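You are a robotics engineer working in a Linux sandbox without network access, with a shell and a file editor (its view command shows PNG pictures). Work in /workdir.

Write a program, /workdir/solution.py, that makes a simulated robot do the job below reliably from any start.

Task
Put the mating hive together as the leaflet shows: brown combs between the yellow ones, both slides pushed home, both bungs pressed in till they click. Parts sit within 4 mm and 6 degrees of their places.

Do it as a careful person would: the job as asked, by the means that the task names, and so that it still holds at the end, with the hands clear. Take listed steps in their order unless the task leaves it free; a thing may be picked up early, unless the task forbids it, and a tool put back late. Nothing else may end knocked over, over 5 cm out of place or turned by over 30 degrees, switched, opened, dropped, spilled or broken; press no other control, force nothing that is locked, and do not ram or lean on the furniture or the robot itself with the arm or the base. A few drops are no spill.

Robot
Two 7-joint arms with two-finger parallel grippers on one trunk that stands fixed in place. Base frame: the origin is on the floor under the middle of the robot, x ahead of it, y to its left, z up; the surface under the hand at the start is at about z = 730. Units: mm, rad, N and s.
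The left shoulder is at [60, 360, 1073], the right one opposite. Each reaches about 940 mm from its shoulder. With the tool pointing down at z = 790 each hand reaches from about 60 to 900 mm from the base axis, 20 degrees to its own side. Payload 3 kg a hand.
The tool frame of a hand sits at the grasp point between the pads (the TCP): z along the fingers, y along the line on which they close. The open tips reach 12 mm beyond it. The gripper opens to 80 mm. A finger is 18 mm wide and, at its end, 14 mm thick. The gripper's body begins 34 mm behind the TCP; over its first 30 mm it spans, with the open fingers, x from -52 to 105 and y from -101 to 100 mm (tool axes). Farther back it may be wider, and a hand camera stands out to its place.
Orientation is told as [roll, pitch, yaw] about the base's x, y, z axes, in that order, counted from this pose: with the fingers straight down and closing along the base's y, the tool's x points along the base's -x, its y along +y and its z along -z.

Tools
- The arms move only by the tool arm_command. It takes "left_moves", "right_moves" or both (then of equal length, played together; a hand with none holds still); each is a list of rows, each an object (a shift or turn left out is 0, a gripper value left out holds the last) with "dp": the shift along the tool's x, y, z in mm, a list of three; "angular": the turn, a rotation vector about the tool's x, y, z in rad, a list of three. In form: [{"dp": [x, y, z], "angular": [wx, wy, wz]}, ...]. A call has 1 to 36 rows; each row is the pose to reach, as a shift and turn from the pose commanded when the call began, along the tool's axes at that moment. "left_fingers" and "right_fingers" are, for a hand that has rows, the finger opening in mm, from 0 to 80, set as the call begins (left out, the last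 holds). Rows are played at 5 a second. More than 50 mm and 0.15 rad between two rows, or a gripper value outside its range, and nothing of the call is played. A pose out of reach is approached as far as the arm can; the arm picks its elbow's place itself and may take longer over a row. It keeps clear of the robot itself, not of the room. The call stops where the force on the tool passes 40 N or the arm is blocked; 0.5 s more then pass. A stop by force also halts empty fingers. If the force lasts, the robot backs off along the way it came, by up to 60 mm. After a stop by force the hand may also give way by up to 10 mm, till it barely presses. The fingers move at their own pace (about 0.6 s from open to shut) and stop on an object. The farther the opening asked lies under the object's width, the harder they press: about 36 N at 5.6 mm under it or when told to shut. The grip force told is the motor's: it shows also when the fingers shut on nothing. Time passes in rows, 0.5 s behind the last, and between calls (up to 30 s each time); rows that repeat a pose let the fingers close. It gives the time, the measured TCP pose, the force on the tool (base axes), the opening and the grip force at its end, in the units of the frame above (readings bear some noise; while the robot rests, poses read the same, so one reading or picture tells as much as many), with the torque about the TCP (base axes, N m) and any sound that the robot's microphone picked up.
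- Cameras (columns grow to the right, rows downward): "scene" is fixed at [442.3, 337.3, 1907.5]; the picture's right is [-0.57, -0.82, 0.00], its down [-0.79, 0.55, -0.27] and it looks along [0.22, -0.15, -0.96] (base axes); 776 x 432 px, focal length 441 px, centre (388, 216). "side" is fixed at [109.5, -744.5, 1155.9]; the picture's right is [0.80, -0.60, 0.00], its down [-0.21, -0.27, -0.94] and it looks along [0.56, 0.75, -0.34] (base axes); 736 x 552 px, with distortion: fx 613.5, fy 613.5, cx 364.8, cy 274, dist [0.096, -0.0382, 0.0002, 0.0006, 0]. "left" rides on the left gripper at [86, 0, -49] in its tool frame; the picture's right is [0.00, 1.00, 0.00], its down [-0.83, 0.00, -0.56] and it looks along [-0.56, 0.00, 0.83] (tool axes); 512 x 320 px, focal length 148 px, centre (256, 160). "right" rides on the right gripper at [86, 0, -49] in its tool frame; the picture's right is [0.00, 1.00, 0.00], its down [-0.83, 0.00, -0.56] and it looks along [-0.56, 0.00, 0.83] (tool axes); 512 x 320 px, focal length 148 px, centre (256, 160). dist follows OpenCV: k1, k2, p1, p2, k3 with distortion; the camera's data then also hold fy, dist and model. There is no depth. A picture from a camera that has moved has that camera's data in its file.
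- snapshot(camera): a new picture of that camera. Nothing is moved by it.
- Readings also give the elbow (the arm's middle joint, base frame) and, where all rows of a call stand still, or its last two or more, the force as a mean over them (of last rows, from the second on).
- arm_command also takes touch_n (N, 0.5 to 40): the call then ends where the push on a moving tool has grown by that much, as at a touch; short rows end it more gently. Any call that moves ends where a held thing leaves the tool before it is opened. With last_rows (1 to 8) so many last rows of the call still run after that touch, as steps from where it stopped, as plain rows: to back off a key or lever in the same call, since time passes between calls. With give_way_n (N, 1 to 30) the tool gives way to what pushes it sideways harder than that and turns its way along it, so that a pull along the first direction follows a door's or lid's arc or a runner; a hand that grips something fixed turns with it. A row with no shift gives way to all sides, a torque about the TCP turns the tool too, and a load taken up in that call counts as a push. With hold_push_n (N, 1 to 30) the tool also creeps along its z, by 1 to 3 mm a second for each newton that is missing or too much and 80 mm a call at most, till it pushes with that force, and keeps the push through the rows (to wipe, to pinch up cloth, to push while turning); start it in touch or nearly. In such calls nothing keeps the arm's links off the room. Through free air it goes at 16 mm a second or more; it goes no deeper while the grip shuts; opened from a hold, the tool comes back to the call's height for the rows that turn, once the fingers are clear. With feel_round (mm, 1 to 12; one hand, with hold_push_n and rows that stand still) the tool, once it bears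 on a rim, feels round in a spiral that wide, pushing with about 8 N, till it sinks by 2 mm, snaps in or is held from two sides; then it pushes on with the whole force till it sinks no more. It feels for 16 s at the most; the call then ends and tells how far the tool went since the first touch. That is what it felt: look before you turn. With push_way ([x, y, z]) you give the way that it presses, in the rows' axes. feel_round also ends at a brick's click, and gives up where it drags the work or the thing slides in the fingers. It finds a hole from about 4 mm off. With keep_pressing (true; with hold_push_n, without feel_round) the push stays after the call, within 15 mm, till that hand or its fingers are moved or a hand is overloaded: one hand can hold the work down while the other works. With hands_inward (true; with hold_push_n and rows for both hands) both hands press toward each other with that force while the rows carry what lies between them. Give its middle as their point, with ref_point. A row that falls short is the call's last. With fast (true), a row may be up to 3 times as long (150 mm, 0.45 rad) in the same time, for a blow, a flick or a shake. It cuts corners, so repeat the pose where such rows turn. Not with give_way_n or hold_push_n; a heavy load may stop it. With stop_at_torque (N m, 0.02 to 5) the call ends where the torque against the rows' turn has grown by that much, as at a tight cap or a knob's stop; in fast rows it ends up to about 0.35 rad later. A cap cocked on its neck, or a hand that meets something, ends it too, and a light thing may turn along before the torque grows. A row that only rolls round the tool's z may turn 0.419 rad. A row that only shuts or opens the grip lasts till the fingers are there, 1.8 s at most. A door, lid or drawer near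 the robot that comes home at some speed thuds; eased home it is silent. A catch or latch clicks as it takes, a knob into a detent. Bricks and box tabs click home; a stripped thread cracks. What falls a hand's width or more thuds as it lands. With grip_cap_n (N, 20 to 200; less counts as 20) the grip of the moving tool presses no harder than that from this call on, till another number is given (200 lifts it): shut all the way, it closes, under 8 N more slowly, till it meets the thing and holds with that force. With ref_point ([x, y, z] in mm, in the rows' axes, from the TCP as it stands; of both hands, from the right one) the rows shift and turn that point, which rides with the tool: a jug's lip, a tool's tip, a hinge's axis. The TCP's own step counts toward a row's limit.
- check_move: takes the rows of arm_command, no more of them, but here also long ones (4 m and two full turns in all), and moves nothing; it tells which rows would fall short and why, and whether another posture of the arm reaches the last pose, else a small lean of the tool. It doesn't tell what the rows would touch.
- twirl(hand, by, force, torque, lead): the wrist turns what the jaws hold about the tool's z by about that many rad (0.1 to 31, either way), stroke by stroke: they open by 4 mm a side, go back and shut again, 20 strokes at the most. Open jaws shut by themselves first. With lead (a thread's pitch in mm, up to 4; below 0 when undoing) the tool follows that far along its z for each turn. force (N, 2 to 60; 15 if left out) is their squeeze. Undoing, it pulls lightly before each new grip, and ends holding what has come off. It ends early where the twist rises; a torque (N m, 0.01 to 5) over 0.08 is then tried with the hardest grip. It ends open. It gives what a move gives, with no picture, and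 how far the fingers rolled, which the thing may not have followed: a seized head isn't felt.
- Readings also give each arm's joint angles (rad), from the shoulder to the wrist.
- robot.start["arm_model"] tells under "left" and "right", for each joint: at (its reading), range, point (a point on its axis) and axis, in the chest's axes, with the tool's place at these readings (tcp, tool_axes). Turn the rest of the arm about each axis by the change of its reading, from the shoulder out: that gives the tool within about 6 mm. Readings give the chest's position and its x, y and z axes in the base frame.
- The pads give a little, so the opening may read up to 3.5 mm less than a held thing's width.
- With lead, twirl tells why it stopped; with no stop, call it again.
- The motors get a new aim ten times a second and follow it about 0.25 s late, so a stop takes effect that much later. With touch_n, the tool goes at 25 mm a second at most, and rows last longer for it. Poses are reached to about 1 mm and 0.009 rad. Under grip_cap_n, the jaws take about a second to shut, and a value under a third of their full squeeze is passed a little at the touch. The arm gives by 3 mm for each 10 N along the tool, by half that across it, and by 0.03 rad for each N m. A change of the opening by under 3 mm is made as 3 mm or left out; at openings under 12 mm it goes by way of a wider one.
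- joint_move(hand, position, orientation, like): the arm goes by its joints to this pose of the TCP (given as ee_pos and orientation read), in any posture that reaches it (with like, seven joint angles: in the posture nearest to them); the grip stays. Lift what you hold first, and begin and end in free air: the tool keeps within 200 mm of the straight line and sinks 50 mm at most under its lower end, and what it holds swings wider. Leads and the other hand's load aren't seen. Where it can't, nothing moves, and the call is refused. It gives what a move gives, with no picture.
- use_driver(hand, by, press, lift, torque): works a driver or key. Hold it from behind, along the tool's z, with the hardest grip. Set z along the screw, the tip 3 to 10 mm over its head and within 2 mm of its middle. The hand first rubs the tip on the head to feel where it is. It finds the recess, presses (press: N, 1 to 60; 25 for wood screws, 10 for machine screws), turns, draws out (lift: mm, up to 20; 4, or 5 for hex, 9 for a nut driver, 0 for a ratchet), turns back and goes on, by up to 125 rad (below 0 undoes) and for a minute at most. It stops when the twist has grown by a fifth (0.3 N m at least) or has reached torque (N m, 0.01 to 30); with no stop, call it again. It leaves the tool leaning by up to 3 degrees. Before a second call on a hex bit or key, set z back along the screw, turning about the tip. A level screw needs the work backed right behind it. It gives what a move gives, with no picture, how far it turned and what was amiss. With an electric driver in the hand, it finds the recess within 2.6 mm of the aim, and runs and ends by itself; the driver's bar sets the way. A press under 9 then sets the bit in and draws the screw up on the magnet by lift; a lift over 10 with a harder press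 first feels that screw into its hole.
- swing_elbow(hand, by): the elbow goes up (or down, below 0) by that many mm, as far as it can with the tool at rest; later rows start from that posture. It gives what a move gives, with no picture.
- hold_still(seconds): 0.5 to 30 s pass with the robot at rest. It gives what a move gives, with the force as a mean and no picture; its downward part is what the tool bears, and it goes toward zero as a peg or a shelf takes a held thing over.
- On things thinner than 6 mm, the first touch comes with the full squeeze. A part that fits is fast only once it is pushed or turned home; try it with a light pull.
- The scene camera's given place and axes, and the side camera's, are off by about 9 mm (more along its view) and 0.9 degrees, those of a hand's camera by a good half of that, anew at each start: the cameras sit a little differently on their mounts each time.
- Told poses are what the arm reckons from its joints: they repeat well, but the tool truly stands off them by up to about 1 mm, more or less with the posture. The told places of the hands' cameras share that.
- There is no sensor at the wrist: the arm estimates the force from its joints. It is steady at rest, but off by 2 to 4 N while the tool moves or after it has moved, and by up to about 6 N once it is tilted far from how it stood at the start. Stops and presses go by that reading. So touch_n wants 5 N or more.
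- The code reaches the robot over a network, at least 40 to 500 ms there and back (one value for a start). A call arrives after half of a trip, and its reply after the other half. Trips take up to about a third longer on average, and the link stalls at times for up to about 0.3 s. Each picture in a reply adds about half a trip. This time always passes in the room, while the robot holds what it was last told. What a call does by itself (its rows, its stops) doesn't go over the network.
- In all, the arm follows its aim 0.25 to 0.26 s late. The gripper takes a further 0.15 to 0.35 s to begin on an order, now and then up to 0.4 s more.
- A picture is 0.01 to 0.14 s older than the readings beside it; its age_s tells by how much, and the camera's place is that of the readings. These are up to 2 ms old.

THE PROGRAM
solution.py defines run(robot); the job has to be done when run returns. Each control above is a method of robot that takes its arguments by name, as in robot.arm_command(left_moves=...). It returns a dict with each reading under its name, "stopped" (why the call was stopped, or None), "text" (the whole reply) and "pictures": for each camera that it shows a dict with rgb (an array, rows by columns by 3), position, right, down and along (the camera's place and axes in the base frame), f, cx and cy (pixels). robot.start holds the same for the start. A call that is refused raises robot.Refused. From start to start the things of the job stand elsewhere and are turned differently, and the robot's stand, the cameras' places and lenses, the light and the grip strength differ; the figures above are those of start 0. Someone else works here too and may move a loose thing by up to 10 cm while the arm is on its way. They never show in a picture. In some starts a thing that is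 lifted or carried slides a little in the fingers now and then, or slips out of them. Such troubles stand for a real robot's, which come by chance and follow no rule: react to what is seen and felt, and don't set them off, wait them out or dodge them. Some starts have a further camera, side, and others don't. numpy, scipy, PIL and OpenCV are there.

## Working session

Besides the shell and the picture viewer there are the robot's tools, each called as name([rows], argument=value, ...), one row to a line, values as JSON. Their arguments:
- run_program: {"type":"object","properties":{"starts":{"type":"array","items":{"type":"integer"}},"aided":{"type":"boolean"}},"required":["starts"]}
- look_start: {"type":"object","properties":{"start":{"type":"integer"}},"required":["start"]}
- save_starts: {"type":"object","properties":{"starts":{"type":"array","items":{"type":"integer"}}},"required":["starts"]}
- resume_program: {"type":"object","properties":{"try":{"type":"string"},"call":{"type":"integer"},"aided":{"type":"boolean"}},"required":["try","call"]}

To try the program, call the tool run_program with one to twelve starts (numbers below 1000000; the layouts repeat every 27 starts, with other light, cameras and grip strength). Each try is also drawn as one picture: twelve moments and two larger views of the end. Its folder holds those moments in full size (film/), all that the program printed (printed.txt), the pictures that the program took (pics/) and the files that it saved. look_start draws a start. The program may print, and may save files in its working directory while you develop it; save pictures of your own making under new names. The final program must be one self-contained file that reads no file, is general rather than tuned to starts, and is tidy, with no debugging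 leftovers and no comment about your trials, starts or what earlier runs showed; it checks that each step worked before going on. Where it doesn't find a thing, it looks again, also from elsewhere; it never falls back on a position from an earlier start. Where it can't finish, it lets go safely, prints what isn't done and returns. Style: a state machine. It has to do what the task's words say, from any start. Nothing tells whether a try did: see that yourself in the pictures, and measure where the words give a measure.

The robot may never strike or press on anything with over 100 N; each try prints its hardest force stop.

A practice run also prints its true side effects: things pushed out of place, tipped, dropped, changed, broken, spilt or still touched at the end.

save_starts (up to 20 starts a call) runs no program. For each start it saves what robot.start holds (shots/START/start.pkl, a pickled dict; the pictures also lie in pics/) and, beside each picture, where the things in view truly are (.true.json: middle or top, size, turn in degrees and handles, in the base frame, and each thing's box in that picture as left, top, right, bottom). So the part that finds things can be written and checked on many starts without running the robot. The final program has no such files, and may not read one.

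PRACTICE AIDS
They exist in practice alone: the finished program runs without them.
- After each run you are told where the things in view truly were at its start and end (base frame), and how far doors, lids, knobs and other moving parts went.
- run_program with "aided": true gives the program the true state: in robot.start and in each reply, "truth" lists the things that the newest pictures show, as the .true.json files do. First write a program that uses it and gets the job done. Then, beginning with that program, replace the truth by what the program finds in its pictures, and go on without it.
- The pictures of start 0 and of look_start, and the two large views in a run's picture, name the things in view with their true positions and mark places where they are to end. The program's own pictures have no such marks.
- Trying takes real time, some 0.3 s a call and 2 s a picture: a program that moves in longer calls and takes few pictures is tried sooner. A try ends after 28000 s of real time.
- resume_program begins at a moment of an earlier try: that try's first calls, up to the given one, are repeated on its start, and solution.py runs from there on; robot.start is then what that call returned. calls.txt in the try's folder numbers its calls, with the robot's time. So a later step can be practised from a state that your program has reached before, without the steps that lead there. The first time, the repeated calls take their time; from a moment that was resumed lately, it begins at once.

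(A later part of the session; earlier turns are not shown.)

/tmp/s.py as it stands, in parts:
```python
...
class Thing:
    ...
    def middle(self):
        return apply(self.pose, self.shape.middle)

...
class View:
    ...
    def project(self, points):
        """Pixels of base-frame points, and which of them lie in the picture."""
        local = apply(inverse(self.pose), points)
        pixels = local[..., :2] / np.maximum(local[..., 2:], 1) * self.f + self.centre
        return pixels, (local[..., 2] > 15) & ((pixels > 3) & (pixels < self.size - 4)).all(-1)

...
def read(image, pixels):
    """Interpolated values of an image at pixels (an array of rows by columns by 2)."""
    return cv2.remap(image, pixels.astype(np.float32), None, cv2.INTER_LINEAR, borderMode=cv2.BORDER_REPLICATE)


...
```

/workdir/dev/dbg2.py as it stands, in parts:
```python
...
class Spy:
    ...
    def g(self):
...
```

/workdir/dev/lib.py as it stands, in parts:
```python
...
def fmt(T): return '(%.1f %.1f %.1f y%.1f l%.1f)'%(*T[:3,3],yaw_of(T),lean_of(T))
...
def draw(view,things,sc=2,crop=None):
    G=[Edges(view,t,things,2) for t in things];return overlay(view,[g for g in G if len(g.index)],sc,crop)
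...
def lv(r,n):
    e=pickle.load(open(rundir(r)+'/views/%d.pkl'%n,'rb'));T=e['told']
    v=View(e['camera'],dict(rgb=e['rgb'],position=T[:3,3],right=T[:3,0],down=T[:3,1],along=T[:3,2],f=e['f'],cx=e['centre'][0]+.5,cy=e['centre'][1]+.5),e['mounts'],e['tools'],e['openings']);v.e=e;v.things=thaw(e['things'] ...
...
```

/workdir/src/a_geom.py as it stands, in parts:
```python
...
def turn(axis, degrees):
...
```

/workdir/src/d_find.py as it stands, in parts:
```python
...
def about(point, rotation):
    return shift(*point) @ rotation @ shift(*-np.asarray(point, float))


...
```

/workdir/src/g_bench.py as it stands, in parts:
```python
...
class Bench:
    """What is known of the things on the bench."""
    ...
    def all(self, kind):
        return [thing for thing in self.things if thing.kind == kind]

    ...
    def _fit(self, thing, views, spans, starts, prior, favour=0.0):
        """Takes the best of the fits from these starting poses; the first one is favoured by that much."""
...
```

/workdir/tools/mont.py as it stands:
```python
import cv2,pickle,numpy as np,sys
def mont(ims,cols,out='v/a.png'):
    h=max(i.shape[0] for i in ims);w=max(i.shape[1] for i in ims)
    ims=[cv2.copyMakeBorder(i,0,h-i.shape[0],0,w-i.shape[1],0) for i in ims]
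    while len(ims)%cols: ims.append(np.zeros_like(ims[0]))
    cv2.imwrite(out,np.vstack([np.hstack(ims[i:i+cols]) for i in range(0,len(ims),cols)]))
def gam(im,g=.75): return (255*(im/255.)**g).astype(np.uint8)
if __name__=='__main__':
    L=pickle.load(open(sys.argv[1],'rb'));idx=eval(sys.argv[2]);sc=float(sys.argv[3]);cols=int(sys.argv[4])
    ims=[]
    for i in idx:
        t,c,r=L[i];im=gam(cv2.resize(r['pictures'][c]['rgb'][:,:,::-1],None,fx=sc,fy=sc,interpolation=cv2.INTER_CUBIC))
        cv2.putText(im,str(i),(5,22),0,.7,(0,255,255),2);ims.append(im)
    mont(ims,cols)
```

```bash
cd /workdir && cat src/b_model.py src/c_fit.py; cat dev/lib.py
```

```text
# -------------------------------------------------------------------- models

# Each paint against the bench, in logarithms: brightness, red less green, blue less green; then their spreads.
PAINTS = {"table": ((-0.03, -0.02, -0.03), (0.32, 0.07, 0.10)), "blue": ((0.30, -0.59, 0.50), (0.50, 0.10, 0.10)),
          "red": ((-0.05, 0.42, 0.14), (0.40, 0.16, 0.12)), "green": ((-0.15, -0.62, 0.00), (0.40, 0.20, 0.13)),
          "white": ((0.70, -0.34, 0.31), (0.35, 0.07, 0.08)), "wood": ((0.60, -0.16, -0.02), (0.22, 0.07, 0.09)),
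          "brown": ((-0.20, 0.02, 0.03), (0.50, 0.08, 0.14)), "cork": ((0.15, -0.04, -0.03), (0.20, 0.06, 0.08)),
          "pine": ((0.40, -0.07, 0.00), (0.25, 0.04, 0.07)), "dark": ((-1.00, 0.00, -0.15), (0.50, 0.20, 0.25)),
          "wax": ((-0.45, 0.11, -0.08), (0.45, 0.055, 0.22)), "yellow": ((0.00, -0.14, -0.62), (0.60, 0.08, 0.25))}
COLOURS = list(PAINTS) + ["metal", "any", "robot"]
ROBOT = COLOURS.index("robot")
TO_PAINT = np.array([[1 / 3, 1, 0], [1 / 3, -1, -1], [1 / 3, 0, 1]])
TINTS = np.array([mean for mean, _ in PAINTS.values()] + [[np.nan] * 3] * 3) @ np.linalg.inv(TO_PAINT)
TINTS[[COLOURS.index("brown"), COLOURS.index("cork")]] = np.nan  # Brighter or darker than what is round them, by the light.

# The body's x runs from the entrance to the feeder; the floor slide goes in from its -y side.
NOTCHES = [-103.5 + 35 * k for k in range(5)]
FRAMES = ("comb", "foundation")
PARTS = ("floor", "gate", "grid", "feeder", *FRAMES, "crown", "bung", "roof")
GROOVE = 61.5
HOLES = (-80.0, 80.0)
RACK_SLOTS = [shift(x, 0, 18) for x in (-80, -40, 0, 40, 80)]
BLOCK_SLOTS = [shift(x, 0, 6) for x in (-25, 25)]


def make_shapes():
    teeth = [(-122, NOTCHES[0] - 9.2)] + [(x + 9.2, x + 25.8) for x in NOTCHES[:-1]] + [(NOTCHES[-1] + 9.2, 54)]
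    pegs = [(-97.5, -89.3), (89.3, 97.5)] + [(x + 9.3, x + 30.7) for x in (-80, -40, 0, 40)]
    solids = {
        "body": [box("wood", (-136, 136), (-69, 69), (0, 8)), box("wood", (-171.5, -136), (-49.7, 49.7), (0, 16.5)),
                 box("any", (-122, 122), (-55, 55), (13, 17)), box("dark", (-100, 100), (-69.03, -68), (8, 12.8)),
                 box("dark", (-136.03, -135), (-23, 23), (16.5, 30))]
        + mirrored(0, box("blue", (122, 136), (-69, 69), (8, 125)))
        + mirrored(1, box("blue", (-122, 122), (55, 69), (8, 111)), box("blue", (-122, 122), (62, 69), (111, 125)),
                   box("metal", (-145, -142), (25, 36), (16.5, 69.5)), box("metal", (-142, -136), (31, 36), (16.5, 69.5)),
                   box("wood", (GROOVE - 6, GROOVE - 3), (49, 55), (17, 110)),
                   box("wood", (GROOVE + 3, GROOVE + 6), (49, 55), (17, 110)),
                   *[box("metal", x, (55.6, 62), (111, 117)) for x in teeth]),
        "floor": [prism("white", 2, (0, 3.5), [(-98.4, 0), (98.4, 0), (98.4, 121.5), (92, 127.5), (-92, 127.5), (-98.4, 121.5)]),
                  box("wood", (-105.5, 105.5), (-7.3, 0), (0.6, 15)), box("wood", (-11.3, 11.3), (-30.7, -7.3), (0.6, 19.3))],
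        "gate": [box("red", (-2, 2), (-29.8, 29.8), (0, 74)), box("red", (-23.6, -2), (-7.6, 7.6), (57, 74))],
        "grid": [box("green", (-1.9, 1.9), (-54, 54), (0, 104))],
        "feeder": [box("white", (-21.1, 21.1), (-4, 4), (80, 98.4)), box("any", (-20, 20), (-48, 48), (0, 3))]
        + mirrored(0, box("white", (21.1, 23.1), (-49.1, 49.1), (1.5, 98.4)))
        + mirrored(1, prism("white", 2, (1.5, 98.4), [(-23.1, 49.1), (23.1, 49.1), (21.1, 51.1), (-21.1, 51.1)])),
        "comb": [box("brown", (-8, 8), (-61, 61), (82, 92)), box("brown", (-7.4, 7.4), (-50, 50), (0, 82))],
        "foundation": [box("wood", (-8, 8), (-61, 61), (82, 92)), box("wood", (-7.4, 7.4), (-50, 50), (0, 82))],
        "crown": [box("wood", (-136.3, 136.3), (-69, 69), (1, 7)), box("wood", (-27, 27), (-7.3, 7.3), (7, 26)),
                  box("any", (-110, 110), (-45, 45), (0, 1))] + [disc("dark", x, 0, 13, (2, 7.03)) for x in HOLES],
        "bung": [disc("cork", 0, 0, 16.8, (7.7, 22.4)), disc("cork", 0, 0, 11.5, (0, 7.7))],
        "roof": [box("wood", (-152, 152), (-8.8, 8.8), (66, 89.3)),
                 prism("blue", 0, (-146, 146), [(-78, 0), (78, 0), (78, 34), (0, 66.5), (-78, 34)])]
        + mirrored(1, prism("red", 0, (-153, 153), [(0, 72), (88.7, 34), (88.7, 30.4), (0, 68.4)])),
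        "block": [box("pine", (-44.8, 44.8), (-64.4, 64.4), (1.2, 6)), box("pine", (-22.2, 22.2), (-64.4, 64.4), (6, 25.7)),
                  box("any", (-35, 35), (-55, 55), (0, 1.2))] + mirrored(0, box("pine", (27.8, 44.8), (-64.4, 64.4), (6, 25.7))),
        "rack": [box("pine", (-99.6, 99.6), (-69, 69), (1.8, 6)), box("any", (-90, 90), (-60, 60), (0, 1.8))]
        + mirrored(1, box("pine", (-99.6, 99.6), (55.3, 69), (6, 100)), box("pine", (-99.6, 99.6), (63, 69), (100, 106.5)),
                   *[box("pine", x, (55.6, 62), (100, 106)) for x in pegs]),
        "leaflet": [prism("white", 0, (-210, 210), [(0, 2), (125.5, 271), (128, 270), (2.5, 1)])],
    }
    return {kind: Shape(parts) for kind, parts in solids.items()}


SHAPES = make_shapes()
FINGER = Shape([prism("robot", 0, (-9.5, 9.5), [(0, 12), (13, 12), (0, -9), (15, -9)]),
                prism("robot", 0, (-11, 11), [(3, -9), (15, -9), (12, -34), (28, -34)])], 4)
PALM = Shape([prism("robot", 1, (-102, 102), [(-20, -34), (20, -34), (31, -75), (-31, -75), (31, -100), (-31, -100)])], 6)
WRIST = Shape([disc("robot", 0, 0, 50, (-290, -95), 10), box("robot", (-52, -20), (-20, 20), (-95, -45)),
               prism("robot", 1, (-16, 16), [(97, -41), (75, -55), (108, -63), (90, -79)]),
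               prism("robot", 1, (-7, 7), [(78, -60), (88, -77), (25, -92), (25, -106)]),
               box("robot", (-25, 25), (-90, 90), (-148, -104))], 8)
PAD_OUTLINE = np.array([(8.75, 0, 10.3), (8.75, 9.3, 10.3), (8.75, 9.7, -5.1), (-8.75, 9.7, -5.1), (-8.75, 0, -5.1)])
TOOL_DOWN = turn("y", 180)
CAMERA = frame([86, 0, -49], np.array([[0, 1, 0], [-0.828, 0, -0.561], [-0.561, 0, 0.828]]).T)


def hand_bodies(tool, opening, whole=True):
    """The shapes of a hand with their poses; its own camera has no view of the wrist."""
    fingers = [(FINGER, tool @ turn("z", side) @ shift(0, opening / 2, 0)) for side in (0, 180)]
    return fingers + [(PALM, tool)] + [(WRIST, tool)] * whole


class Thing:
    """A part or a fixture.  Its pose is in the base frame, or in the tool frame of the hand that holds it."""

    def __init__(self, kind, pose, rests=False, host=None):
        self.kind, self.shape, self.pose = kind, SHAPES[kind], pose
        self.rests, self.host, self.hand = rests, host, None
        self.match = self.weakest = self.seen = self.grain = self.paint = 0.0
        self.false_alarms, self.failed_grips = 0, []

    @property
    def middle(self):
        return apply(self.pose, self.shape.middle)

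    @property
    def is_sure(self):
        """Whether its last fit leaves no doubt."""
        return self.match + self.weakest > 1.04

# -------------------------------------------------------------------- seeing

class View:
    """One picture, its camera, and where the hands were when it was taken."""

    def __init__(self, camera, picture, mounts, tools, openings):
        self.camera, self.mounts, self.tools, self.openings = camera, mounts, tools, openings
        self.rgb = cv2.GaussianBlur(np.asarray(picture["rgb"], np.float32), (0, 0), 0.5)
        self.told = frame(picture["position"], np.array([picture[k] for k in ("right", "down", "along")]).T)
        self.f, self.centre = picture["f"], np.array([picture["cx"], picture["cy"]]) - 0.5
        self.size = np.array(self.rgb.shape[1::-1])

    @property
    def pose(self):
        return self.told @ self.mounts[self.camera]

    def project(self, points):
        """Pixels of base-frame points, and which of them lie in the picture."""
        local = apply(inverse(self.pose), points)
        pixels = local[..., :2] / np.maximum(local[..., 2:], 1) * self.f + self.centre
        return pixels, (local[..., 2] > 15) & ((pixels > 3) & (pixels < self.size - 4)).all(-1)

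    def rays(self, pixels):
        return unit(np.c_[(pixels - self.centre) / self.f, np.ones(len(pixels))] @ self.pose[:3, :3].T)

    def place(self, thing):
        return self.tools[thing.hand] @ thing.pose if thing.hand else thing.pose

    def cast(self, things, pixels):
        """Range, colour and surface normal that the models predict at these pixels."""
        origin, ways = self.pose[:3, 3], self.rays(pixels)
        reach = (TABLE - origin[2]) / np.minimum(ways[:, 2], -1e-6)
        ground = origin + ways * reach[:, None]
        bench = (abs(ground[:, 0] - 900) < 360) & (abs(ground[:, 1]) < 560)
        colour, normal = np.where(bench, COLOURS.index("table"), COLOURS.index("any")), np.tile(UP, (len(ways), 1))
        reach += 10
        bodies = [(thing.shape, self.place(thing)) for thing in things]
        for hand in HANDS:
            bodies += hand_bodies(self.tools[hand], self.openings[hand], hand != self.camera)
        for shape, pose in bodies:
            t, face = shape.cast(apply(inverse(pose), origin), ways @ pose[:3, :3])
            hit = t < reach
            reach[hit], colour[hit] = t[hit], shape.colours[shape.owner[face[hit]]]
            normal[hit] = shape.planes[face[hit], :3] @ pose[:3, :3].T
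        return reach, colour, normal

    @cached_property
    def masks(self):
        """For each pixel: whether no hand hides it, and whether the bench lies behind it."""
        coarse = np.stack(np.meshgrid(*(np.arange(1.5, n, 4) for n in self.size)), -1)
        colour = self.cast([], coarse.reshape(-1, 2))[1].reshape(coarse.shape[:2])
        free = cv2.erode((colour != ROBOT).astype(np.float32), np.ones((3, 3)))
        return [cv2.resize(mask, tuple(self.size), interpolation=cv2.INTER_NEAREST) for mask in (free, free * (colour == 0))]

    @cached_property
    def logs(self):
        """Each pixel's colour against the bench's, in the terms of the paints."""
        logs = np.log(self.rgb + 6) @ TO_PAINT.astype(np.float32)
        bench = cv2.blur(logs, (2, 2))[2::4, 2::4][self.masks[1][2::4, 2::4] > 0]
        typical = np.array([4.2, 0.46, -0.47])
        for width in (0.15, 0.08, 0.05, 0.05):
            weight = np.exp(-0.5 * (((bench - typical) / [6 * width, width, 1.5 * width]) ** 2).sum(1))
            typical = (weight @ bench + typical) / (weight.sum() + 1)
        return logs - typical.astype(np.float32)

    @cached_property
    def paints(self):
        """For each pixel: how likely each paint is, and last its brightness."""
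        odds = [np.exp(-0.5 * (((self.logs - np.float32(mean)) / np.float32(spread)) ** 2).sum(2))
                for mean, spread in PAINTS.values()]
        rivals = sum(odds[:COLOURS.index("brown")]) + 0.01
        return [np.minimum(layer / rivals, 1) for layer in odds] + [self.logs[..., 0].copy()]


def read(image, pixels):
    """Interpolated values of an image at pixels (an array of rows by columns by 2)."""
    return cv2.remap(image, pixels.astype(np.float32), None, cv2.INTER_LINEAR, borderMode=cv2.BORDER_REPLICATE)


def hue_weighted(contrast):
    """Shade changes brightness but hardly the hue, so the hue counts for more."""
    grey = contrast.mean(-1, keepdims=True)
    return grey + 2.5 * (contrast - grey)


class Edges:
    """The model edges of one thing that a view should show, and the picture's edges next to each."""

    def __init__(self, view, thing, things, span):
        self.view, self.thing = view, thing
        shape, pose, eye = thing.shape, view.place(thing), view.pose[:3, 3]
        points = apply(pose, shape.edge_points)
        pixels, inside = view.project(points)
        along = view.project(apply(pose, shape.edge_points + 0.1 * shape.edge_ways))[0] - pixels
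        facing = np.einsum("nkj,nj->nk", shape.edge_sides, apply(inverse(pose), eye) - shape.edge_points) > 0
        sharp = (shape.edge_sides[:, 0] * shape.edge_sides[:, 1]).sum(1) < 0.85
        pitch = np.linalg.norm(along, axis=1) * 10 * shape.spacing
        index = np.flatnonzero(inside & facing.any(1) & (sharp | ~facing.all(1)) & (shape.edge_lots * 3 < pitch))
        across = unit(along[index]) @ np.array([[0, 1], [-1, 0]])
        pixels = pixels[index]
        reach, colour, normal = view.cast(things, np.vstack([pixels - 0.8 * across, pixels + 0.8 * across, pixels]))
        reach, colour, normal = reach.reshape(3, -1), colour.reshape(3, -1), normal.reshape(3, -1, 3)
        depth = np.linalg.norm(points[index] - eye, axis=1)
        differ = (colour[0] != colour[1]) | ((normal[0] * normal[1]).sum(1) < 0.85)
        keep = (reach[2] > depth - 1.0) & (reach[:2].max(0) > depth - 8) & differ & (colour != ROBOT).all(0)
        self.index, self.across, self.pixels = index[keep], across[keep], pixels[keep]
        self.points, self.colours = shape.edge_points[self.index], colour[:2, keep]
        self.trust = np.where(self.colours[0] != self.colours[1], 1.0, 0.5)
        if len(self.index):
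            self._search(span)

    def _search(self, span):
        steps = np.arange(-span - 1.5, span + 1.6, 0.5)
        line = self.pixels[:, None] + steps[:, None] * self.across[:, None]
        along = (self.across @ np.array([[0, -1], [1, 0]]))[:, None]
        profile = sum(read(self.view.rgb, line + k * along) for k in (-1, 0, 1)) / 3
        rise = profile[:, 4:] + profile[:, 3:-1] - profile[:, 1:-3] - profile[:, :-4]
        contrast = hue_weighted(rise / (2 * profile.mean(1, keepdims=True) + 30))
        strength = np.linalg.norm(contrast, axis=2)
        expected = hue_weighted(TINTS[self.colours[1]] - TINTS[self.colours[0]])
        known = np.nan_to_num(np.linalg.norm(expected, axis=1)) > 0.2
        agree = np.einsum("nsc,nc->ns", unit(contrast), unit(np.nan_to_num(expected)))
        merit = strength / (strength + 0.15) * np.where(known[:, None], np.clip(0.55 + agree, 0.08, 1), 0.8)
        before, here, after = strength[:, :-2], strength[:, 1:-1], strength[:, 2:]
        merit = np.where((here > before) & (here >= after) & (here > 0.04), merit[:, 1:-1], 0)
        place = steps[3:-3] + 0.25 * np.clip((before - after) / np.minimum(before - 2 * here + after, -1e-9), -1, 1)
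        best = np.argsort(-merit, axis=1)[:, :5]
        self.merits, self.offsets = np.take_along_axis(merit, best, 1), np.take_along_axis(place, best, 1)

    def pull(self, blur):
        """How far each model edge should move across itself (px), how sure that is, and its slopes."""
        view, thing = self.view, self.thing
        to_camera = inverse(view.pose) @ view.place(thing)
        local = apply(to_camera, self.points)
        pixels = local[:, :2] / local[:, 2:] * view.f + view.centre
        misses = self.offsets - ((pixels - self.pixels) * self.across).sum(1, keepdims=True)
        odds = self.merits ** 2 * np.exp(-0.5 * (misses / blur) ** 2)
        total = odds.sum(1)
        miss = (odds * misses).sum(1) / (total + 1e-12)
        slope = np.c_[self.across, -(self.across * local[:, :2]).sum(1) / local[:, 2]] * view.f / local[:, 2:]
        own = slope @ to_camera[:3, :3]
        by_pose = np.c_[own, np.cross(self.points - thing.shape.middle, own)]
        return miss, self.trust * total / (total + 0.12), by_pose, -np.c_[slope, np.cross(local, slope)]


class Pads(Edges):
    """The outlines of a hand's black pads in its own camera: they tell how that camera sits on its mount."""

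    def __init__(self, view, span):
        self.view, self.thing = view, Thing("bung", view.tools[view.camera])
        outline = PAD_OUTLINE + [0, view.openings[view.camera] / 2, 0]
        ends = np.array([(a * flip, b * flip) for flip in ((1, 1, 1), (1, -1, 1)) for a, b in zip(outline, outline[1:])])
        self.points = np.vstack(np.linspace(ends[:, 0], ends[:, 1], 11)[2:-2])
        self.index, self.pixels = np.arange(len(self.points)), view.project(apply(self.thing.pose, self.points))[0]
        along = np.diff(view.project(apply(self.thing.pose, ends))[0], axis=1)[:, 0]
        self.across = np.tile(unit(along) @ np.array([[0, 1], [-1, 0]]), (7, 1))
        self.colours, self.trust = np.full((2, len(self.points)), ROBOT), 1.0
        self._search(span)


def stiffness(pose, shift_spread, turn_spread):
    """A prior on a pose, in its own axes, from spreads (mm, degrees) along and about the outer axes."""
    axes = np.kron(np.eye(2), pose[:3, :3])
    spread = np.r_[np.broadcast_to(shift_spread, 3), np.radians(np.broadcast_to(turn_spread, 3))]
    return axes.T @ np.diag(spread ** -2.0) @ axes


def fit(priors, views, things, spans=(6, 3, 2), cameras=(), pads=False):
    """Moves the things in priors (thing: stiffness), and the named cameras' mounts, onto the pictures' edges."""
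    loose = list(priors)
    centres = [shift(*thing.shape.middle) for thing in loose]
    anchors = [inverse(thing.pose @ centre) for thing, centre in zip(loose, centres)]
    slot = {key: slice(6 * k, 6 * k + 6) for k, key in enumerate(loose + list(cameras))}
    mounts = views[0].mounts
    for span in spans:
        groups = [Edges(view, thing, things, span) for view in views for thing in loose]
        groups = [group for group in groups if len(group.index)] + [Pads(view, span) for view in views if pads]
        for blur in np.geomspace(span / 2, max(span / 5, 0.6), 6):
            A, b = np.zeros((6 * len(slot), 6 * len(slot))), np.zeros(6 * len(slot))
            for thing, anchor, centre in zip(loose, anchors, centres):
                A[slot[thing], slot[thing]] = priors[thing]
                b[slot[thing]] = -priors[thing] @ untwist(anchor @ thing.pose @ centre)
            for camera in cameras:
                A[slot[camera], slot[camera]] = stiffness(np.eye(4), 5, 0.6)
                b[slot[camera]] = -A[slot[camera], slot[camera]] @ untwist(mounts[camera])
            for group in groups:
                miss, weight, *slopes = group.pull(blur)
                free = {key: part for key, part in zip((group.thing, group.view.camera), slopes) if key in slot}
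                slopes, where = np.hstack(list(free.values())), np.r_[tuple(slot[key] for key in free)]
                weighted = slopes.T * weight / (2 * blur) ** 2
                A[np.ix_(where, where)] += weighted @ slopes
                b[where] += weighted @ miss
            step = np.linalg.solve(A, b)
            for thing, centre in zip(loose, centres):
                thing.pose = thing.pose @ centre @ twist(step[slot[thing]]) @ inverse(centre)
            for camera in cameras:
                mounts[camera] = mounts[camera] @ twist(step[slot[camera]])
    for thing in loose:
        grade(thing, [group for group in groups if group.thing is thing])


def grade(thing, groups):
    """Notes how many of a thing's edges should show, what share of them does, that share for the worst direction,
    and how many millimetres a pixel covers there."""
    expected, met = np.zeros((2, 3, 3))
    sharpness = 1e-6
    for group in groups:
        _, weight, slopes, _ = group.pull(0.8)
        ways = unit(slopes[:, :3])
        expected += ways.T * group.trust @ ways
        met += ways.T * weight @ ways
        sharpness += weight @ (slopes[:, :3] ** 2).sum(1)
    thing.seen = np.trace(expected)
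    thing.match = np.trace(met) / max(thing.seen, 8)
    thing.grain = np.sqrt(np.trace(met) / sharpness)
    thing.weakest = np.linalg.eigvals(np.linalg.solve(expected + 6 * np.eye(3), met + 3 * np.eye(3))).real.min()
import sys,pickle,time,glob,json,os
sys.path.insert(0,'/workdir/tools')
for _f in sorted(glob.glob('/workdir/src/[a-y]*.py')): exec(compile(open(_f).read(),_f,'exec'))
from mont import mont,gam
def fmt(T): return '(%.1f %.1f %.1f y%.1f l%.1f)'%(*T[:3,3],yaw_of(T),lean_of(T))
KIND={'hive body':'body','floor slide':'floor','entrance slide':'gate','queen grid':'grid','syrup feeder':'feeder','foundation frame':'foundation','comb frame':'comb','crown board':'crown','hive roof':'roof','cork bung':'bung','slotted block':'block','frame rack':'rack'}
def from_truth(L):
    out=[]
    for t in L:
        if t['name'] not in KIND: continue
        k=KIND[t['name']];R=turn('z',t['yaw'])@turn('y',-t['tilt'] if k=='gate' and t['tilt']<5 else t['tilt'] if k=='grid' else 0)
        if k=='gate' and t['tilt']>5: R=turn('z',t['yaw'])@turn('y',t['tilt']*(1 if t['tilt']>80 else -1))
        out.append(Thing(k,shift(*t['centre'])@R@shift(*-SHAPES[k].middle)))
    return out
def truth(s):
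    T={}
    for f in sorted(glob.glob(f'/workdir/shots/{s%27}/pics/*.true.json')):
        for t in json.load(open(f))['things']: T[(t['name'],tuple(t['centre']))]=t
    return from_truth(T.values())
def load_views(path,keep_mounts=False):
    L=pickle.load(open(path,'rb'));m={c:np.eye(4) for c in HANDS+('scene',)};V=[]
    for e in L:
        T=e['told'];v=View(e['camera'],dict(rgb=e['rgb'],position=T[:3,3],right=T[:3,0],down=T[:3,1],along=T[:3,2],f=e['f'],cx=e['centre'][0]+.5,cy=e['centre'][1]+.5),e['mounts'] if keep_mounts else m,e['tools'],e['openings']);v.e=e;V.append(v)
    return V
def start_views(s):
    st=pickle.load(open(f'/workdir/shots/{s}/start.pkl','rb'))
    class R: start=st
    a=Arms(R)
    return [View(c,st['pictures'][c],a.mounts,{h:a.tool(h) for h in HANDS},{h:80 for h in HANDS}) for c in('left','right','scene')]
def overlay(view,groups,sc=3,crop=None):
    im=gam(cv2.resize(np.clip(view.rgb,0,255).astype('u1')[:,:,::-1],None,fx=sc,fy=sc,interpolation=cv2.INTER_CUBIC))
    allp=[]
    for g in groups:
        if g.view is not view: continue
        px=view.project(apply(view.place(g.thing),g.points))[0];w=g.pull(.8)[1]/g.trust;allp.append(px)
        for p,a in zip(px,w): cv2.circle(im,tuple(np.round(((p+.5)*sc-.5)*16).astype(int)),12,(0,255,0) if a>.4 else (255,0,255),-1,cv2.LINE_AA,4)
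    if crop and allp:
        p=np.vstack(allp);a=np.maximum(p.min(0)-crop,0)*sc;b=(p.max(0)+crop)*sc;im=im[int(a[1]):int(b[1]),int(a[0]):int(b[0])]
    return im
def draw(view,things,sc=2,crop=None):
    G=[Edges(view,t,things,2) for t in things];return overlay(view,[g for g in G if len(g.index)],sc,crop)
def thaw(L):
    th=[Thing(k,p,r) for k,p,r,_,_ in L]
    for t,e in zip(th,L): t.host=None if e[3] is None else th[e[3]];t.hand=e[4]
    return th
def rundir(r): return glob.glob('/workdir/runs/%s*'%r)[0] if not os.path.isdir('/workdir/runs/'+r) else '/workdir/runs/'+r
def lv(r,n):
    e=pickle.load(open(rundir(r)+'/views/%d.pkl'%n,'rb'));T=e['told']
    v=View(e['camera'],dict(rgb=e['rgb'],position=T[:3,3],right=T[:3,0],down=T[:3,1],along=T[:3,2],f=e['f'],cx=e['centre'][0]+.5,cy=e['centre'][1]+.5),e['mounts'],e['tools'],e['openings']);v.e=e;v.things=thaw(e['things']);v.n=n;return v
def job_at(r,n):
    S=pickle.load(open(rundir(r)+'/state/%d.pkl'%n,'rb'));J=Job.__new__(Job);J.bench=Bench();th=J.bench.things=thaw(S['things']);J.steps=leaflet()
    for s,(i,done),c in zip(J.steps,S['steps'],S['clicked']):s.thing=None if i is None else th[i];s.done=done;s.clicked=c
    class A: reply=dict(clock=0)
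    J.arms=A;J.step=J.next_step();return J
Planner.edge=511.
```

```bash
cd /workdir && cat src/d_find.py; cat > /tmp/a.py <<'E'
exec(open('/workdir/dev/lib.py').read())
ims=[]
for n in (60,63,64,70,103):
    v=lv('049_start288',n); th=[t for t in v.things if t.kind=='gate']
    print(n,fmt(th[0].pose))
    p=v.project(np.array([659,-98,740.]))[0]
    im=draw(v,th,4)
    x,y=(p*4).astype(int)
    x=np.clip(x,300,im.shape[1]-300);y=np.clip(y,250,im.shape[0]-250)
    ims.append(im[y-250:y+250,x-300:x+300])
ims.append(ims[-1]*0)
cv2.imwrite('/workdir/v/a.png',np.vstack([np.hstack(ims[:3]),np.hstack(ims[3:])]))
E
python /tmp/a.py
```

```text
# ------------------------------------------------------------------- finding

CELL = 4.0
MAP_X, MAP_Y = np.arange(440, 1240, CELL), np.arange(-800, 800, CELL)
TELLING = [COLOURS.index(name) for name in ("blue", "red", "green", "white", "wood", "brown")]
# The paints by which each kind is found, the main one first.
LOOKS = {"body": ("blue",), "roof": ("red", "blue", "wood"), "gate": ("red",), "grid": ("green",), "floor": ("white", "wood"),
         "feeder": ("white",), "leaflet": ("white",), "crown": ("wood",), "foundation": ("wood", "yellow"),
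         "comb": ("brown", "wax"), "bung": ("cork",)}
HALF_TURN = turn("z", 180)
GATE_RESTS = (90.0, -69.0)
REVERSIBLE = ("body", "roof", "crown", "feeder", "grid", *FRAMES)  # Their main paint looks the same after half a turn.


def resting(kind, attitude, height=0.0):
    """The pose of a part in that attitude, its middle over the origin and its lowest corner at that height."""
    shape = SHAPES[kind]
    pose = attitude @ shift(*-shape.middle)
    return shift(z=height - apply(pose, shape.corners)[:, 2].min()) @ pose


def laid_flat(thing, pose):
    """The pose of a thing at that pose once its most level face lies on the bench."""
    normal = pose[:3, :3] @ np.where(abs(pose[2, :3]) == abs(pose[2, :3]).max(), np.sign(pose[2, :3]), 0)
    level = twist(np.r_[0, 0, 0, unit(np.cross(normal, UP)) * np.arccos(min(normal[2], 1))]) @ pose
    return on_table(*apply(pose, thing.shape.middle)[:2], 0) @ resting(thing.kind, frame([0, 0, 0], level[:3, :3]))


def about(point, rotation):
    return shift(*point) @ rotation @ shift(*-np.asarray(point, float))


def loose(thing):
    """The prior for a thing that may have shifted on what it stands on."""
    if thing.rests:
        return stiffness(thing.pose, (10, 10, 0.05), (0.03, 0.03, 5))
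    if thing.host:
        return stiffness(thing.pose, (2, 2, 1), 1.5)
    return stiffness(thing.pose, (8, 8, 4), 8)


def paint_match(thing, views, things):
    """The share of a thing's visible faces that show their paint, each paint counting alike."""
    shape, tally = thing.shape, np.zeros((len(COLOURS), 2))
    for view in views:
        pose, eye = view.place(thing), view.pose[:3, 3]
        points, normals = apply(pose, shape.skin), shape.skin_normals @ pose[:3, :3].T
        pixels, inside = view.project(points)
        inside &= (normals * unit(eye - points)).sum(1) > 0.25
        inside &= np.isin(shape.skin_colours, TELLING) & (
            (shape.skin_colours != COLOURS.index("wood")) | (normals[:, 2] > 0.5))
        index = np.flatnonzero(inside)
        index = index[view.cast(things, pixels[index])[0] > np.linalg.norm(points[index] - eye, axis=1) - 1]
        for colour in np.unique(shape.skin_colours[index]):
            mine = pixels[index[shape.skin_colours[index] == colour]]
            tally[colour] += read(view.paints[colour], mine[None]).sum(), len(mine)
    weight = np.minimum(tally[:, 1], 10)
    return float((weight @ (tally[:, 0] / np.maximum(tally[:, 1], 1)) + 0.5) / (weight.sum() + 1))


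def credit(thing):
    """How well the pictures bear a fitted thing out."""
    return (thing.match + thing.weakest) * thing.paint ** 0.3 * thing.seen ** 0.12 * (1 + 0.08 * thing.rests) if thing else 0


def nearest_views(views, thing, count):
    """The views that show the thing from nearest."""
    def remoteness(view):
        middle = apply(view.place(thing), thing.shape.middle)
        return np.linalg.norm(view.pose[:3, 3] - middle) / view.f + 10 * (not view.project(middle)[1])

    return sorted(views, key=remoteness)[:count]


class Finder:
    """Searches the bench for things, leaving out what the things already known account for."""

    def __init__(self, views, known=()):
        self.views, self.known, self.layers = views, [], {}
        self.open = [view.masks[0].copy() for view in views]
        for thing in known:
            self.account_for(thing)

    def account_for(self, thing):
        self.known.append(thing)
        self.layers = {}
        for view, mask in zip(self.views, self.open):
            for corners in thing.shape.solids:
                points = apply(view.place(thing), corners)
                if apply(inverse(view.pose), points)[:, 2].min() > 5:
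                    outline = cv2.convexHull(np.clip(view.project(points)[0], -9999, 9999).round().astype(np.int32))
                    cv2.fillConvexPoly(mask, outline, 0)
                    cv2.polylines(mask, [outline], True, 0, 3)

    def _sample(self, channel, height, cell=CELL, fill=1):
        """One channel of every view on a level plane, with gaps up to fill px closed, and how much each view counts."""
        axes = [np.arange(axis[0], axis[-1] + CELL, cell) for axis in (MAP_X, MAP_Y)]
        grid = np.stack(np.meshgrid(*axes, [TABLE + height], indexing="ij"), -1)[:, :, 0]
        for view, mask in zip(self.views, self.open):
            pixels, inside = view.project(grid)
            way = view.pose[:3, 3] - grid
            steepness = way[..., 2] ** 2 / np.einsum("ijk,ijk->ij", way, way)
            image = cv2.morphologyEx(view.paints[channel], cv2.MORPH_CLOSE, np.ones((fill, fill)))
            yield read(image, pixels), read(mask, pixels) * inside * steepness ** 2

    def _layer(self, colour, height, fill):
        step = 8 if fill == 1 else 16
        key = colour, step * round(height / step), CELL, fill
        if key not in self.layers:
            samples = list(self._sample(*key))
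            layer = sum(value * weight for value, weight in samples) / (sum(weight for _, weight in samples) + 0.02)
            self.layers[key] = np.pad(layer.astype(np.float32), 70)
        return self.layers[key]

    @staticmethod
    def _template(shape, rest, colour):
        """Points that should show the paint (weight over zero), and points round them that shouldn't."""
        def topmost(points):
            ways = unit(points - [0, 0, 1e4])
            reach, face = shape.cast(apply(inverse(rest), [0, 0, 1e4]), ways @ rest[:3, :3])
            return 1e4 + reach * ways[:, 2], np.where(np.isfinite(reach), shape.colours[shape.owner[face]], -1)

        points = apply(rest, shape.skin)
        on_top = (shape.skin_normals @ rest[2, :3] > 0.3) & (topmost(points)[0] < points[:, 2] + 1)
        groups = [points[on_top & (shape.skin_colours == colour)]]
        if COLOURS[colour] != "wood":
            groups.append(points[shape.skin_colours == colour])
        template = []
        for inner in groups:
            outer = np.vstack([inner + step for step in ((11, 0, 0), (-11, 0, 0), (0, 11, 0), (0, -11, 0))])
            outer = outer[(topmost(outer)[1] != colour) | (topmost(outer)[0] < outer[:, 2] - 50)]
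            for group, sign in ((inner, 1), (outer, -0.8)):
                group = group[np.random.default_rng(0).permutation(len(group))[:60]]
                template += [(*point, sign / len(group) / len(groups)) for point in group]
        return np.array(template)

    def guesses(self, kind, rest, near=None, count=2):
        """The poses, with their scores, at which the thing's main paint shows best."""
        colour = COLOURS.index(LOOKS[kind][0])
        template = self._template(SHAPES[kind], rest, colour)
        layers = [self._layer(colour, z, 21 if kind == "leaflet" else 1) for z in template[:, 2]]
        radius = np.hypot(template[:, 0], template[:, 1]).max()
        yaws = np.linspace(-180, 180, 4 * int(np.clip(radius / 6, 6, 24)), endpoint=False)
        period = 180 if kind in REVERSIBLE else 360
        yaws = yaws[yaws < period - 180.1]
        scores = np.zeros((len(yaws), len(MAP_X), len(MAP_Y)), np.float32)
        for score, yaw in zip(scores, yaws):
            cells = np.round(apply(turn("z", yaw), template[:, :3])[:, :2] / CELL).astype(int) + 70
            for (i, j), layer, weight in zip(cells, layers, template[:, 3].astype(np.float32)):
                score += weight * layer[i:i + len(MAP_X), j:j + len(MAP_Y)]
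        if near is not None:
            scores[:, np.hypot(MAP_X[:, None] - near[0], MAP_Y - near[1]) > near[2]] = -1
        found = []
        for _ in range(count):
            k, i, j = np.unravel_index(scores.argmax(), scores.shape)
            found.append((float(scores[k, i, j]), on_table(MAP_X[i], MAP_Y[j], yaws[k]) @ rest))
            scores[(yaws - yaws[k] + 40) % period < 80, max(i - 6, 0):i + 7, max(j - 6, 0):j + 7] = -1
        return found

    def discs(self, height, count=6):
        """Where a bung's head at that height shows best: a disc that is brighter than its rim all round."""
        total, weights = 0, 0
        ways = [(np.cos(a), np.sin(a)) for a in np.arange(12) * np.pi / 6]
        corks = self._sample(COLOURS.index("cork"), height, 2.0)
        for (bright, weight), (cork, _) in zip(self._sample(len(PAINTS), height, 2.0), corks):
            bright = cv2.GaussianBlur(bright, (0, 0), 0.8)
            rim = sum(np.tanh((np.roll(bright, (round(6.5 * c), round(6.5 * s)), (0, 1))
                               - np.roll(bright, (round(10.5 * c), round(10.5 * s)), (0, 1))) / 0.08) for c, s in ways)
            weight = cv2.erode(weight, np.ones((17, 17)))
            total, weights = total + weight * rim / 12 * np.minimum(3 * cv2.blur(cork, (9, 9)), 1), weights + weight
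        score = total / (weights + 0.3)
        found = []
        for _ in range(count):
            i, j = np.unravel_index(score.argmax(), score.shape)
            found.append((float(score[i, j]), on_table(MAP_X[0] + 2 * i, MAP_Y[0] + 2 * j, 0)))
            score[max(i - 12, 0):i + 13, max(j - 12, 0):j + 13] = -1
        return found

    def best(self, candidates, spans=(6, 3)):
        """The candidate that holds best once it is fitted, or None if none holds."""
        for thing in candidates:
            views = nearest_views(self.views, thing, 5)
            fit({thing: loose(thing)}, views, self.known + [thing], spans)
            thing.paint = paint_match(thing, views, self.known + [thing])
        return max((thing for thing in candidates if thing.match > 0.3 and thing.paint + thing.weakest > 0.65),
                   default=None, key=credit)

    def candidates(self, kind, attitude=np.eye(4), height=0.0, near=None, count=2):
        """Things of that kind and attitude, at the places where their paint shows best."""
        guesses = self.guesses(kind, resting(kind, attitude, height), near, count)
        return [Thing(kind, pose, rests=height == 0) for score, pose in guesses if score > max(0.6 * guesses[0][0], 0.08)]

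    def find(self, kind, near=None):
        """One thing of that kind that isn't known yet, or None; more guesses are tried if the first ones fit poorly."""
        found = self._among_guesses(kind, near, 2)
        return found if found and found.is_sure else max(found, self._among_guesses(kind, near, 7), key=credit)

    def _among_guesses(self, kind, near, count):
        if kind == "bung":
            spots = [pose for score, pose in self.discs(22.7, count + 4) if score > 0.5]
            return self.best([Thing(kind, pose, rests=True) for pose in spots
                              if near is None or np.hypot(*(pose[:2, 3] - near[:2])) < near[2]][:count + 1], spans=(3, 2))
        if kind in ("rack", "block"):
            guest, slots = ("foundation", RACK_SLOTS) if kind == "rack" else ("grid", BLOCK_SLOTS)
            guests = self.candidates(guest, height=slots[0][2, 3], near=near, count=count)
            return self.best([Thing(kind, guest.pose @ inverse(slot), rests=True) for guest in guests for slot in slots],
                             spans=(8, 5, 3))
        if kind == "gate":
            found = [thing for angle in GATE_RESTS for thing in self.candidates(kind, turn("y", angle), 0, near, 1 + count // 2)]
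            found += [thing for angle in (-45, 45) for thing in self.candidates(kind, turn("y", angle), 0.5, near, 1)]
            found = [Thing(kind, about(thing.middle, turn("z", angle)) @ thing.pose, thing.rests)
                     for thing in found for angle in (0, 90, 180, 270)]
            return self.best(found + self.slotted(kind), spans=(5, 3, 2))
        if kind == "grid":
            return self.best(self.slotted(kind))
        found = self.candidates(kind, near=near, count=count + 8 * (kind == "leaflet"))
        if kind == "body":
            found += [Thing(kind, thing.pose @ HALF_TURN, rests=True) for thing in found]
        return self.best(found, spans=(12, 6, 3) if kind == "leaflet" else (12, 6, 3, 2) if count > 2 else (6, 4, 2))

    def slotted(self, kind):
        """Candidates for a thin part that stands in the slotted block."""
        return [Thing(kind, block.pose @ slot @ flip, host=block) for block in self.known if block.kind == "block"
                for slot in BLOCK_SLOTS for flip in (np.eye(4), HALF_TURN)[:1 + (kind == "gate")]]

    def edge(self):
        """The x of the bench's near edge: the line at its height on which most views see a change of colour."""
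        x, changes = np.arange(380.0, 640.0), []
        points = np.stack(np.meshgrid(x, np.arange(-400, 401, 8), [TABLE], indexing="ij"), -1)[:, :, 0]
        for view, mask in zip(self.views, self.open):
            pixels, inside = view.project(points)
            logs, free = read(view.logs, pixels) * [1, 2.5, 1.5], inside * read(mask, pixels)
            change, weight = np.minimum(np.linalg.norm(logs[4:] - logs[:-4], axis=-1), 0.4), free[4:] * free[:-4]
            changes.append((change * weight).sum(1) / (weight.sum(1) + 10))
        return x[2 + np.median(changes, axis=0).argmax()]


def paleness(one, views, things):
    """How much less red than the bench a frame's top bar is; where little of it shows, what its kind should have."""
    points, values = apply(one.pose, [(x, y, 92) for x in (-3, 0, 3) for y in range(-40, 41, 10)]), []
    for view in nearest_views(views, one, 4):
        pixels, inside = view.project(points)
        inside &= view.cast(things, pixels)[0] > np.linalg.norm(points - view.pose[:3, 3], axis=1) - 3
        values += read(view.logs, pixels[None])[0, inside, 1].tolist()
    return -np.median(values + [PAINTS["brown" if one.kind == "comb" else "wood"][0][1]] * 5)


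def tell_apart(frames, views, things):
    """Deals out the kinds of these frames anew: the palest are the yellow ones."""
    kinds = sorted(one.kind for one in frames)
    for one, kind in zip(sorted(frames, key=lambda one: paleness(one, views, things)), kinds):
        one.kind, one.shape = kind, SHAPES[kind]


def identify(views):
    """All the things that these views of the whole bench show; they also calibrate the hand cameras."""
    large = ("roof", "body", "floor", "crown")
    for kinds in (large, large + ("rack", "block", "leaflet", "grid", "gate", "feeder", "bung", "bung")):
        finder, frames = Finder(views), []
        for thing in filter(None, map(finder.find, kinds)):
            finder.account_for(thing)
            if thing.kind == "rack":
                frames = [Thing(FRAMES[k % 2], thing.pose @ slot, host=thing) for k, slot in enumerate(RACK_SLOTS)]
                for one in frames:
                    finder.account_for(one)
        standing = [thing for thing in finder.known if thing.kind in large + ("feeder", "rack", "block")]
        spans = (6, 4, 2) if kinds is large else (5, 3, 2)
        fit({thing: loose(thing) for thing in standing}, views, finder.known, spans, HANDS, pads=kinds is not large)
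    for one, slot in zip(frames, RACK_SLOTS):
        one.pose = one.host.pose @ slot
    tell_apart(frames, views, finder.known)
    return finder.known
60 (634.7 -177.2 732.0 y13.5 l90.0)
63 (634.7 -177.2 732.0 y13.5 l90.0)
64 (634.7 -177.2 732.0 y13.5 l90.0)
70 (658.0 -60.5 732.0 y-121.4 l90.0)
103 (655.9 -60.8 732.0 y-160.1 l90.0)
```

View /workdir/v/a.png

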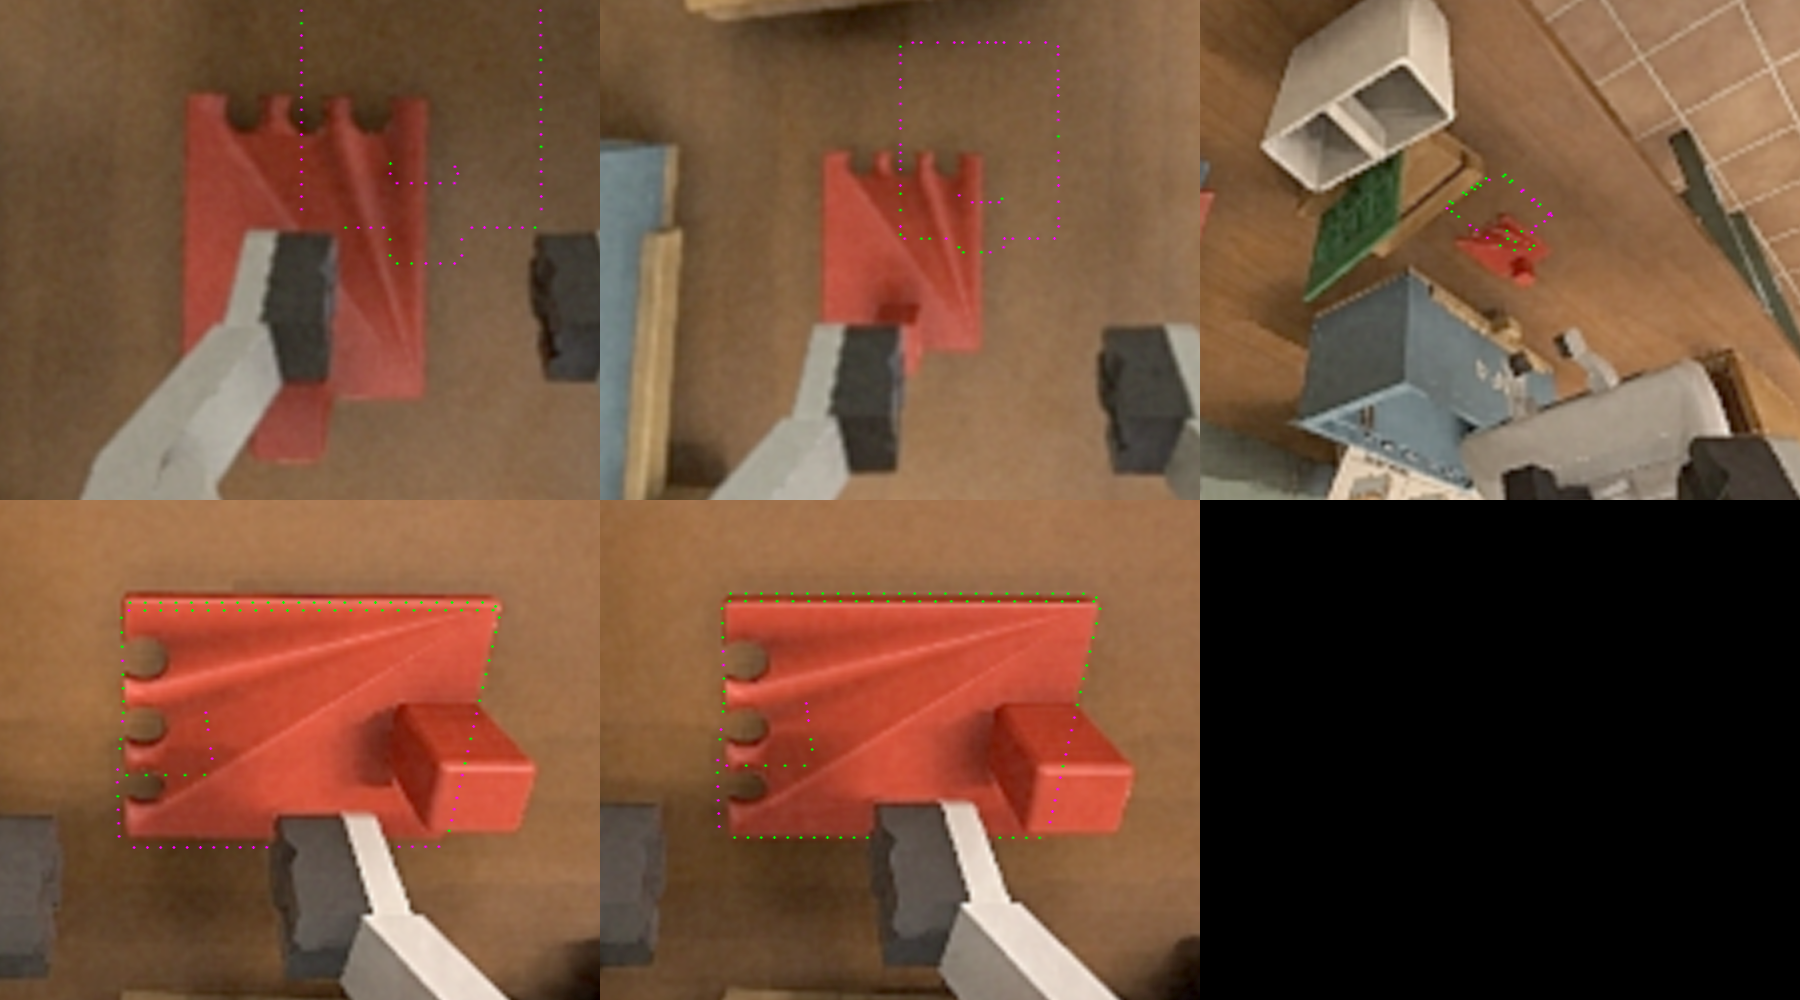

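```bash
cd /workdir && cat > /tmp/a.py <<'E'
exec(open('/workdir/dev/lib.py').read())
for ns in ([63,64],[67,68],[70],[77,79,88],[100,101],[103]):
    V=[lv('049_start288',n) for n in ns]
    for v in V: v.mounts=V[0].mounts
    b=Bench(); b.things=V[-1].things; g=b.all('gate')[0]
    p0=lv('049_start288',67).things; p0=[t for t in p0 if t.kind=='gate'][0].pose
    for nm,p in (('wrong',p0),('flip',p0@about([0,0,37],turn('x',180)))):
        g.pose=p; b._fit(g,V,(6,3,2),[p],loose); print(ns,nm,'m%.2f w%.2f n%d'%(g.match,g.weakest,g.seen),g.middle.round(1))
E
python /tmp/a.py; grep -h "didnt get hold" runs/04[3-9]_*/log.txt | sort | uniq -c; grep -c "didnt get hold" runs/04[3-9]_*/log.txt | grep -v ':0'
```

```text
[63, 64] wrong m0.74 w0.61 n102 [660.3 -97.4 742.8]
[63, 64] flip m0.73 w0.61 n100 [660.2 -97.3 742.8]
[67, 68] wrong m0.72 w0.54 n116 [657.4 -97.9 742.8]
[67, 68] flip m0.79 w0.66 n124 [657.4 -98.2 742.8]
[70] wrong m0.66 w0.46 n93 [657.7 -97.9 742.8]
[70] flip m0.77 w0.58 n107 [657.8 -98.2 742.8]
[77, 79, 88] wrong m0.70 w0.56 n161 [658.7 -96.7 742.8]
[77, 79, 88] flip m0.73 w0.58 n156 [658.9 -96.9 742.8]
[100, 101] wrong m0.74 w0.59 n116 [657.4 -97.8 742.8]
[100, 101] flip m0.80 w0.67 n122 [657.4 -98.2 742.8]
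[103] wrong m0.67 w0.45 n91 [657.9 -98.  742.8]
[103] flip m0.78 w0.58 n105 [657.9 -98.2 742.8]
```

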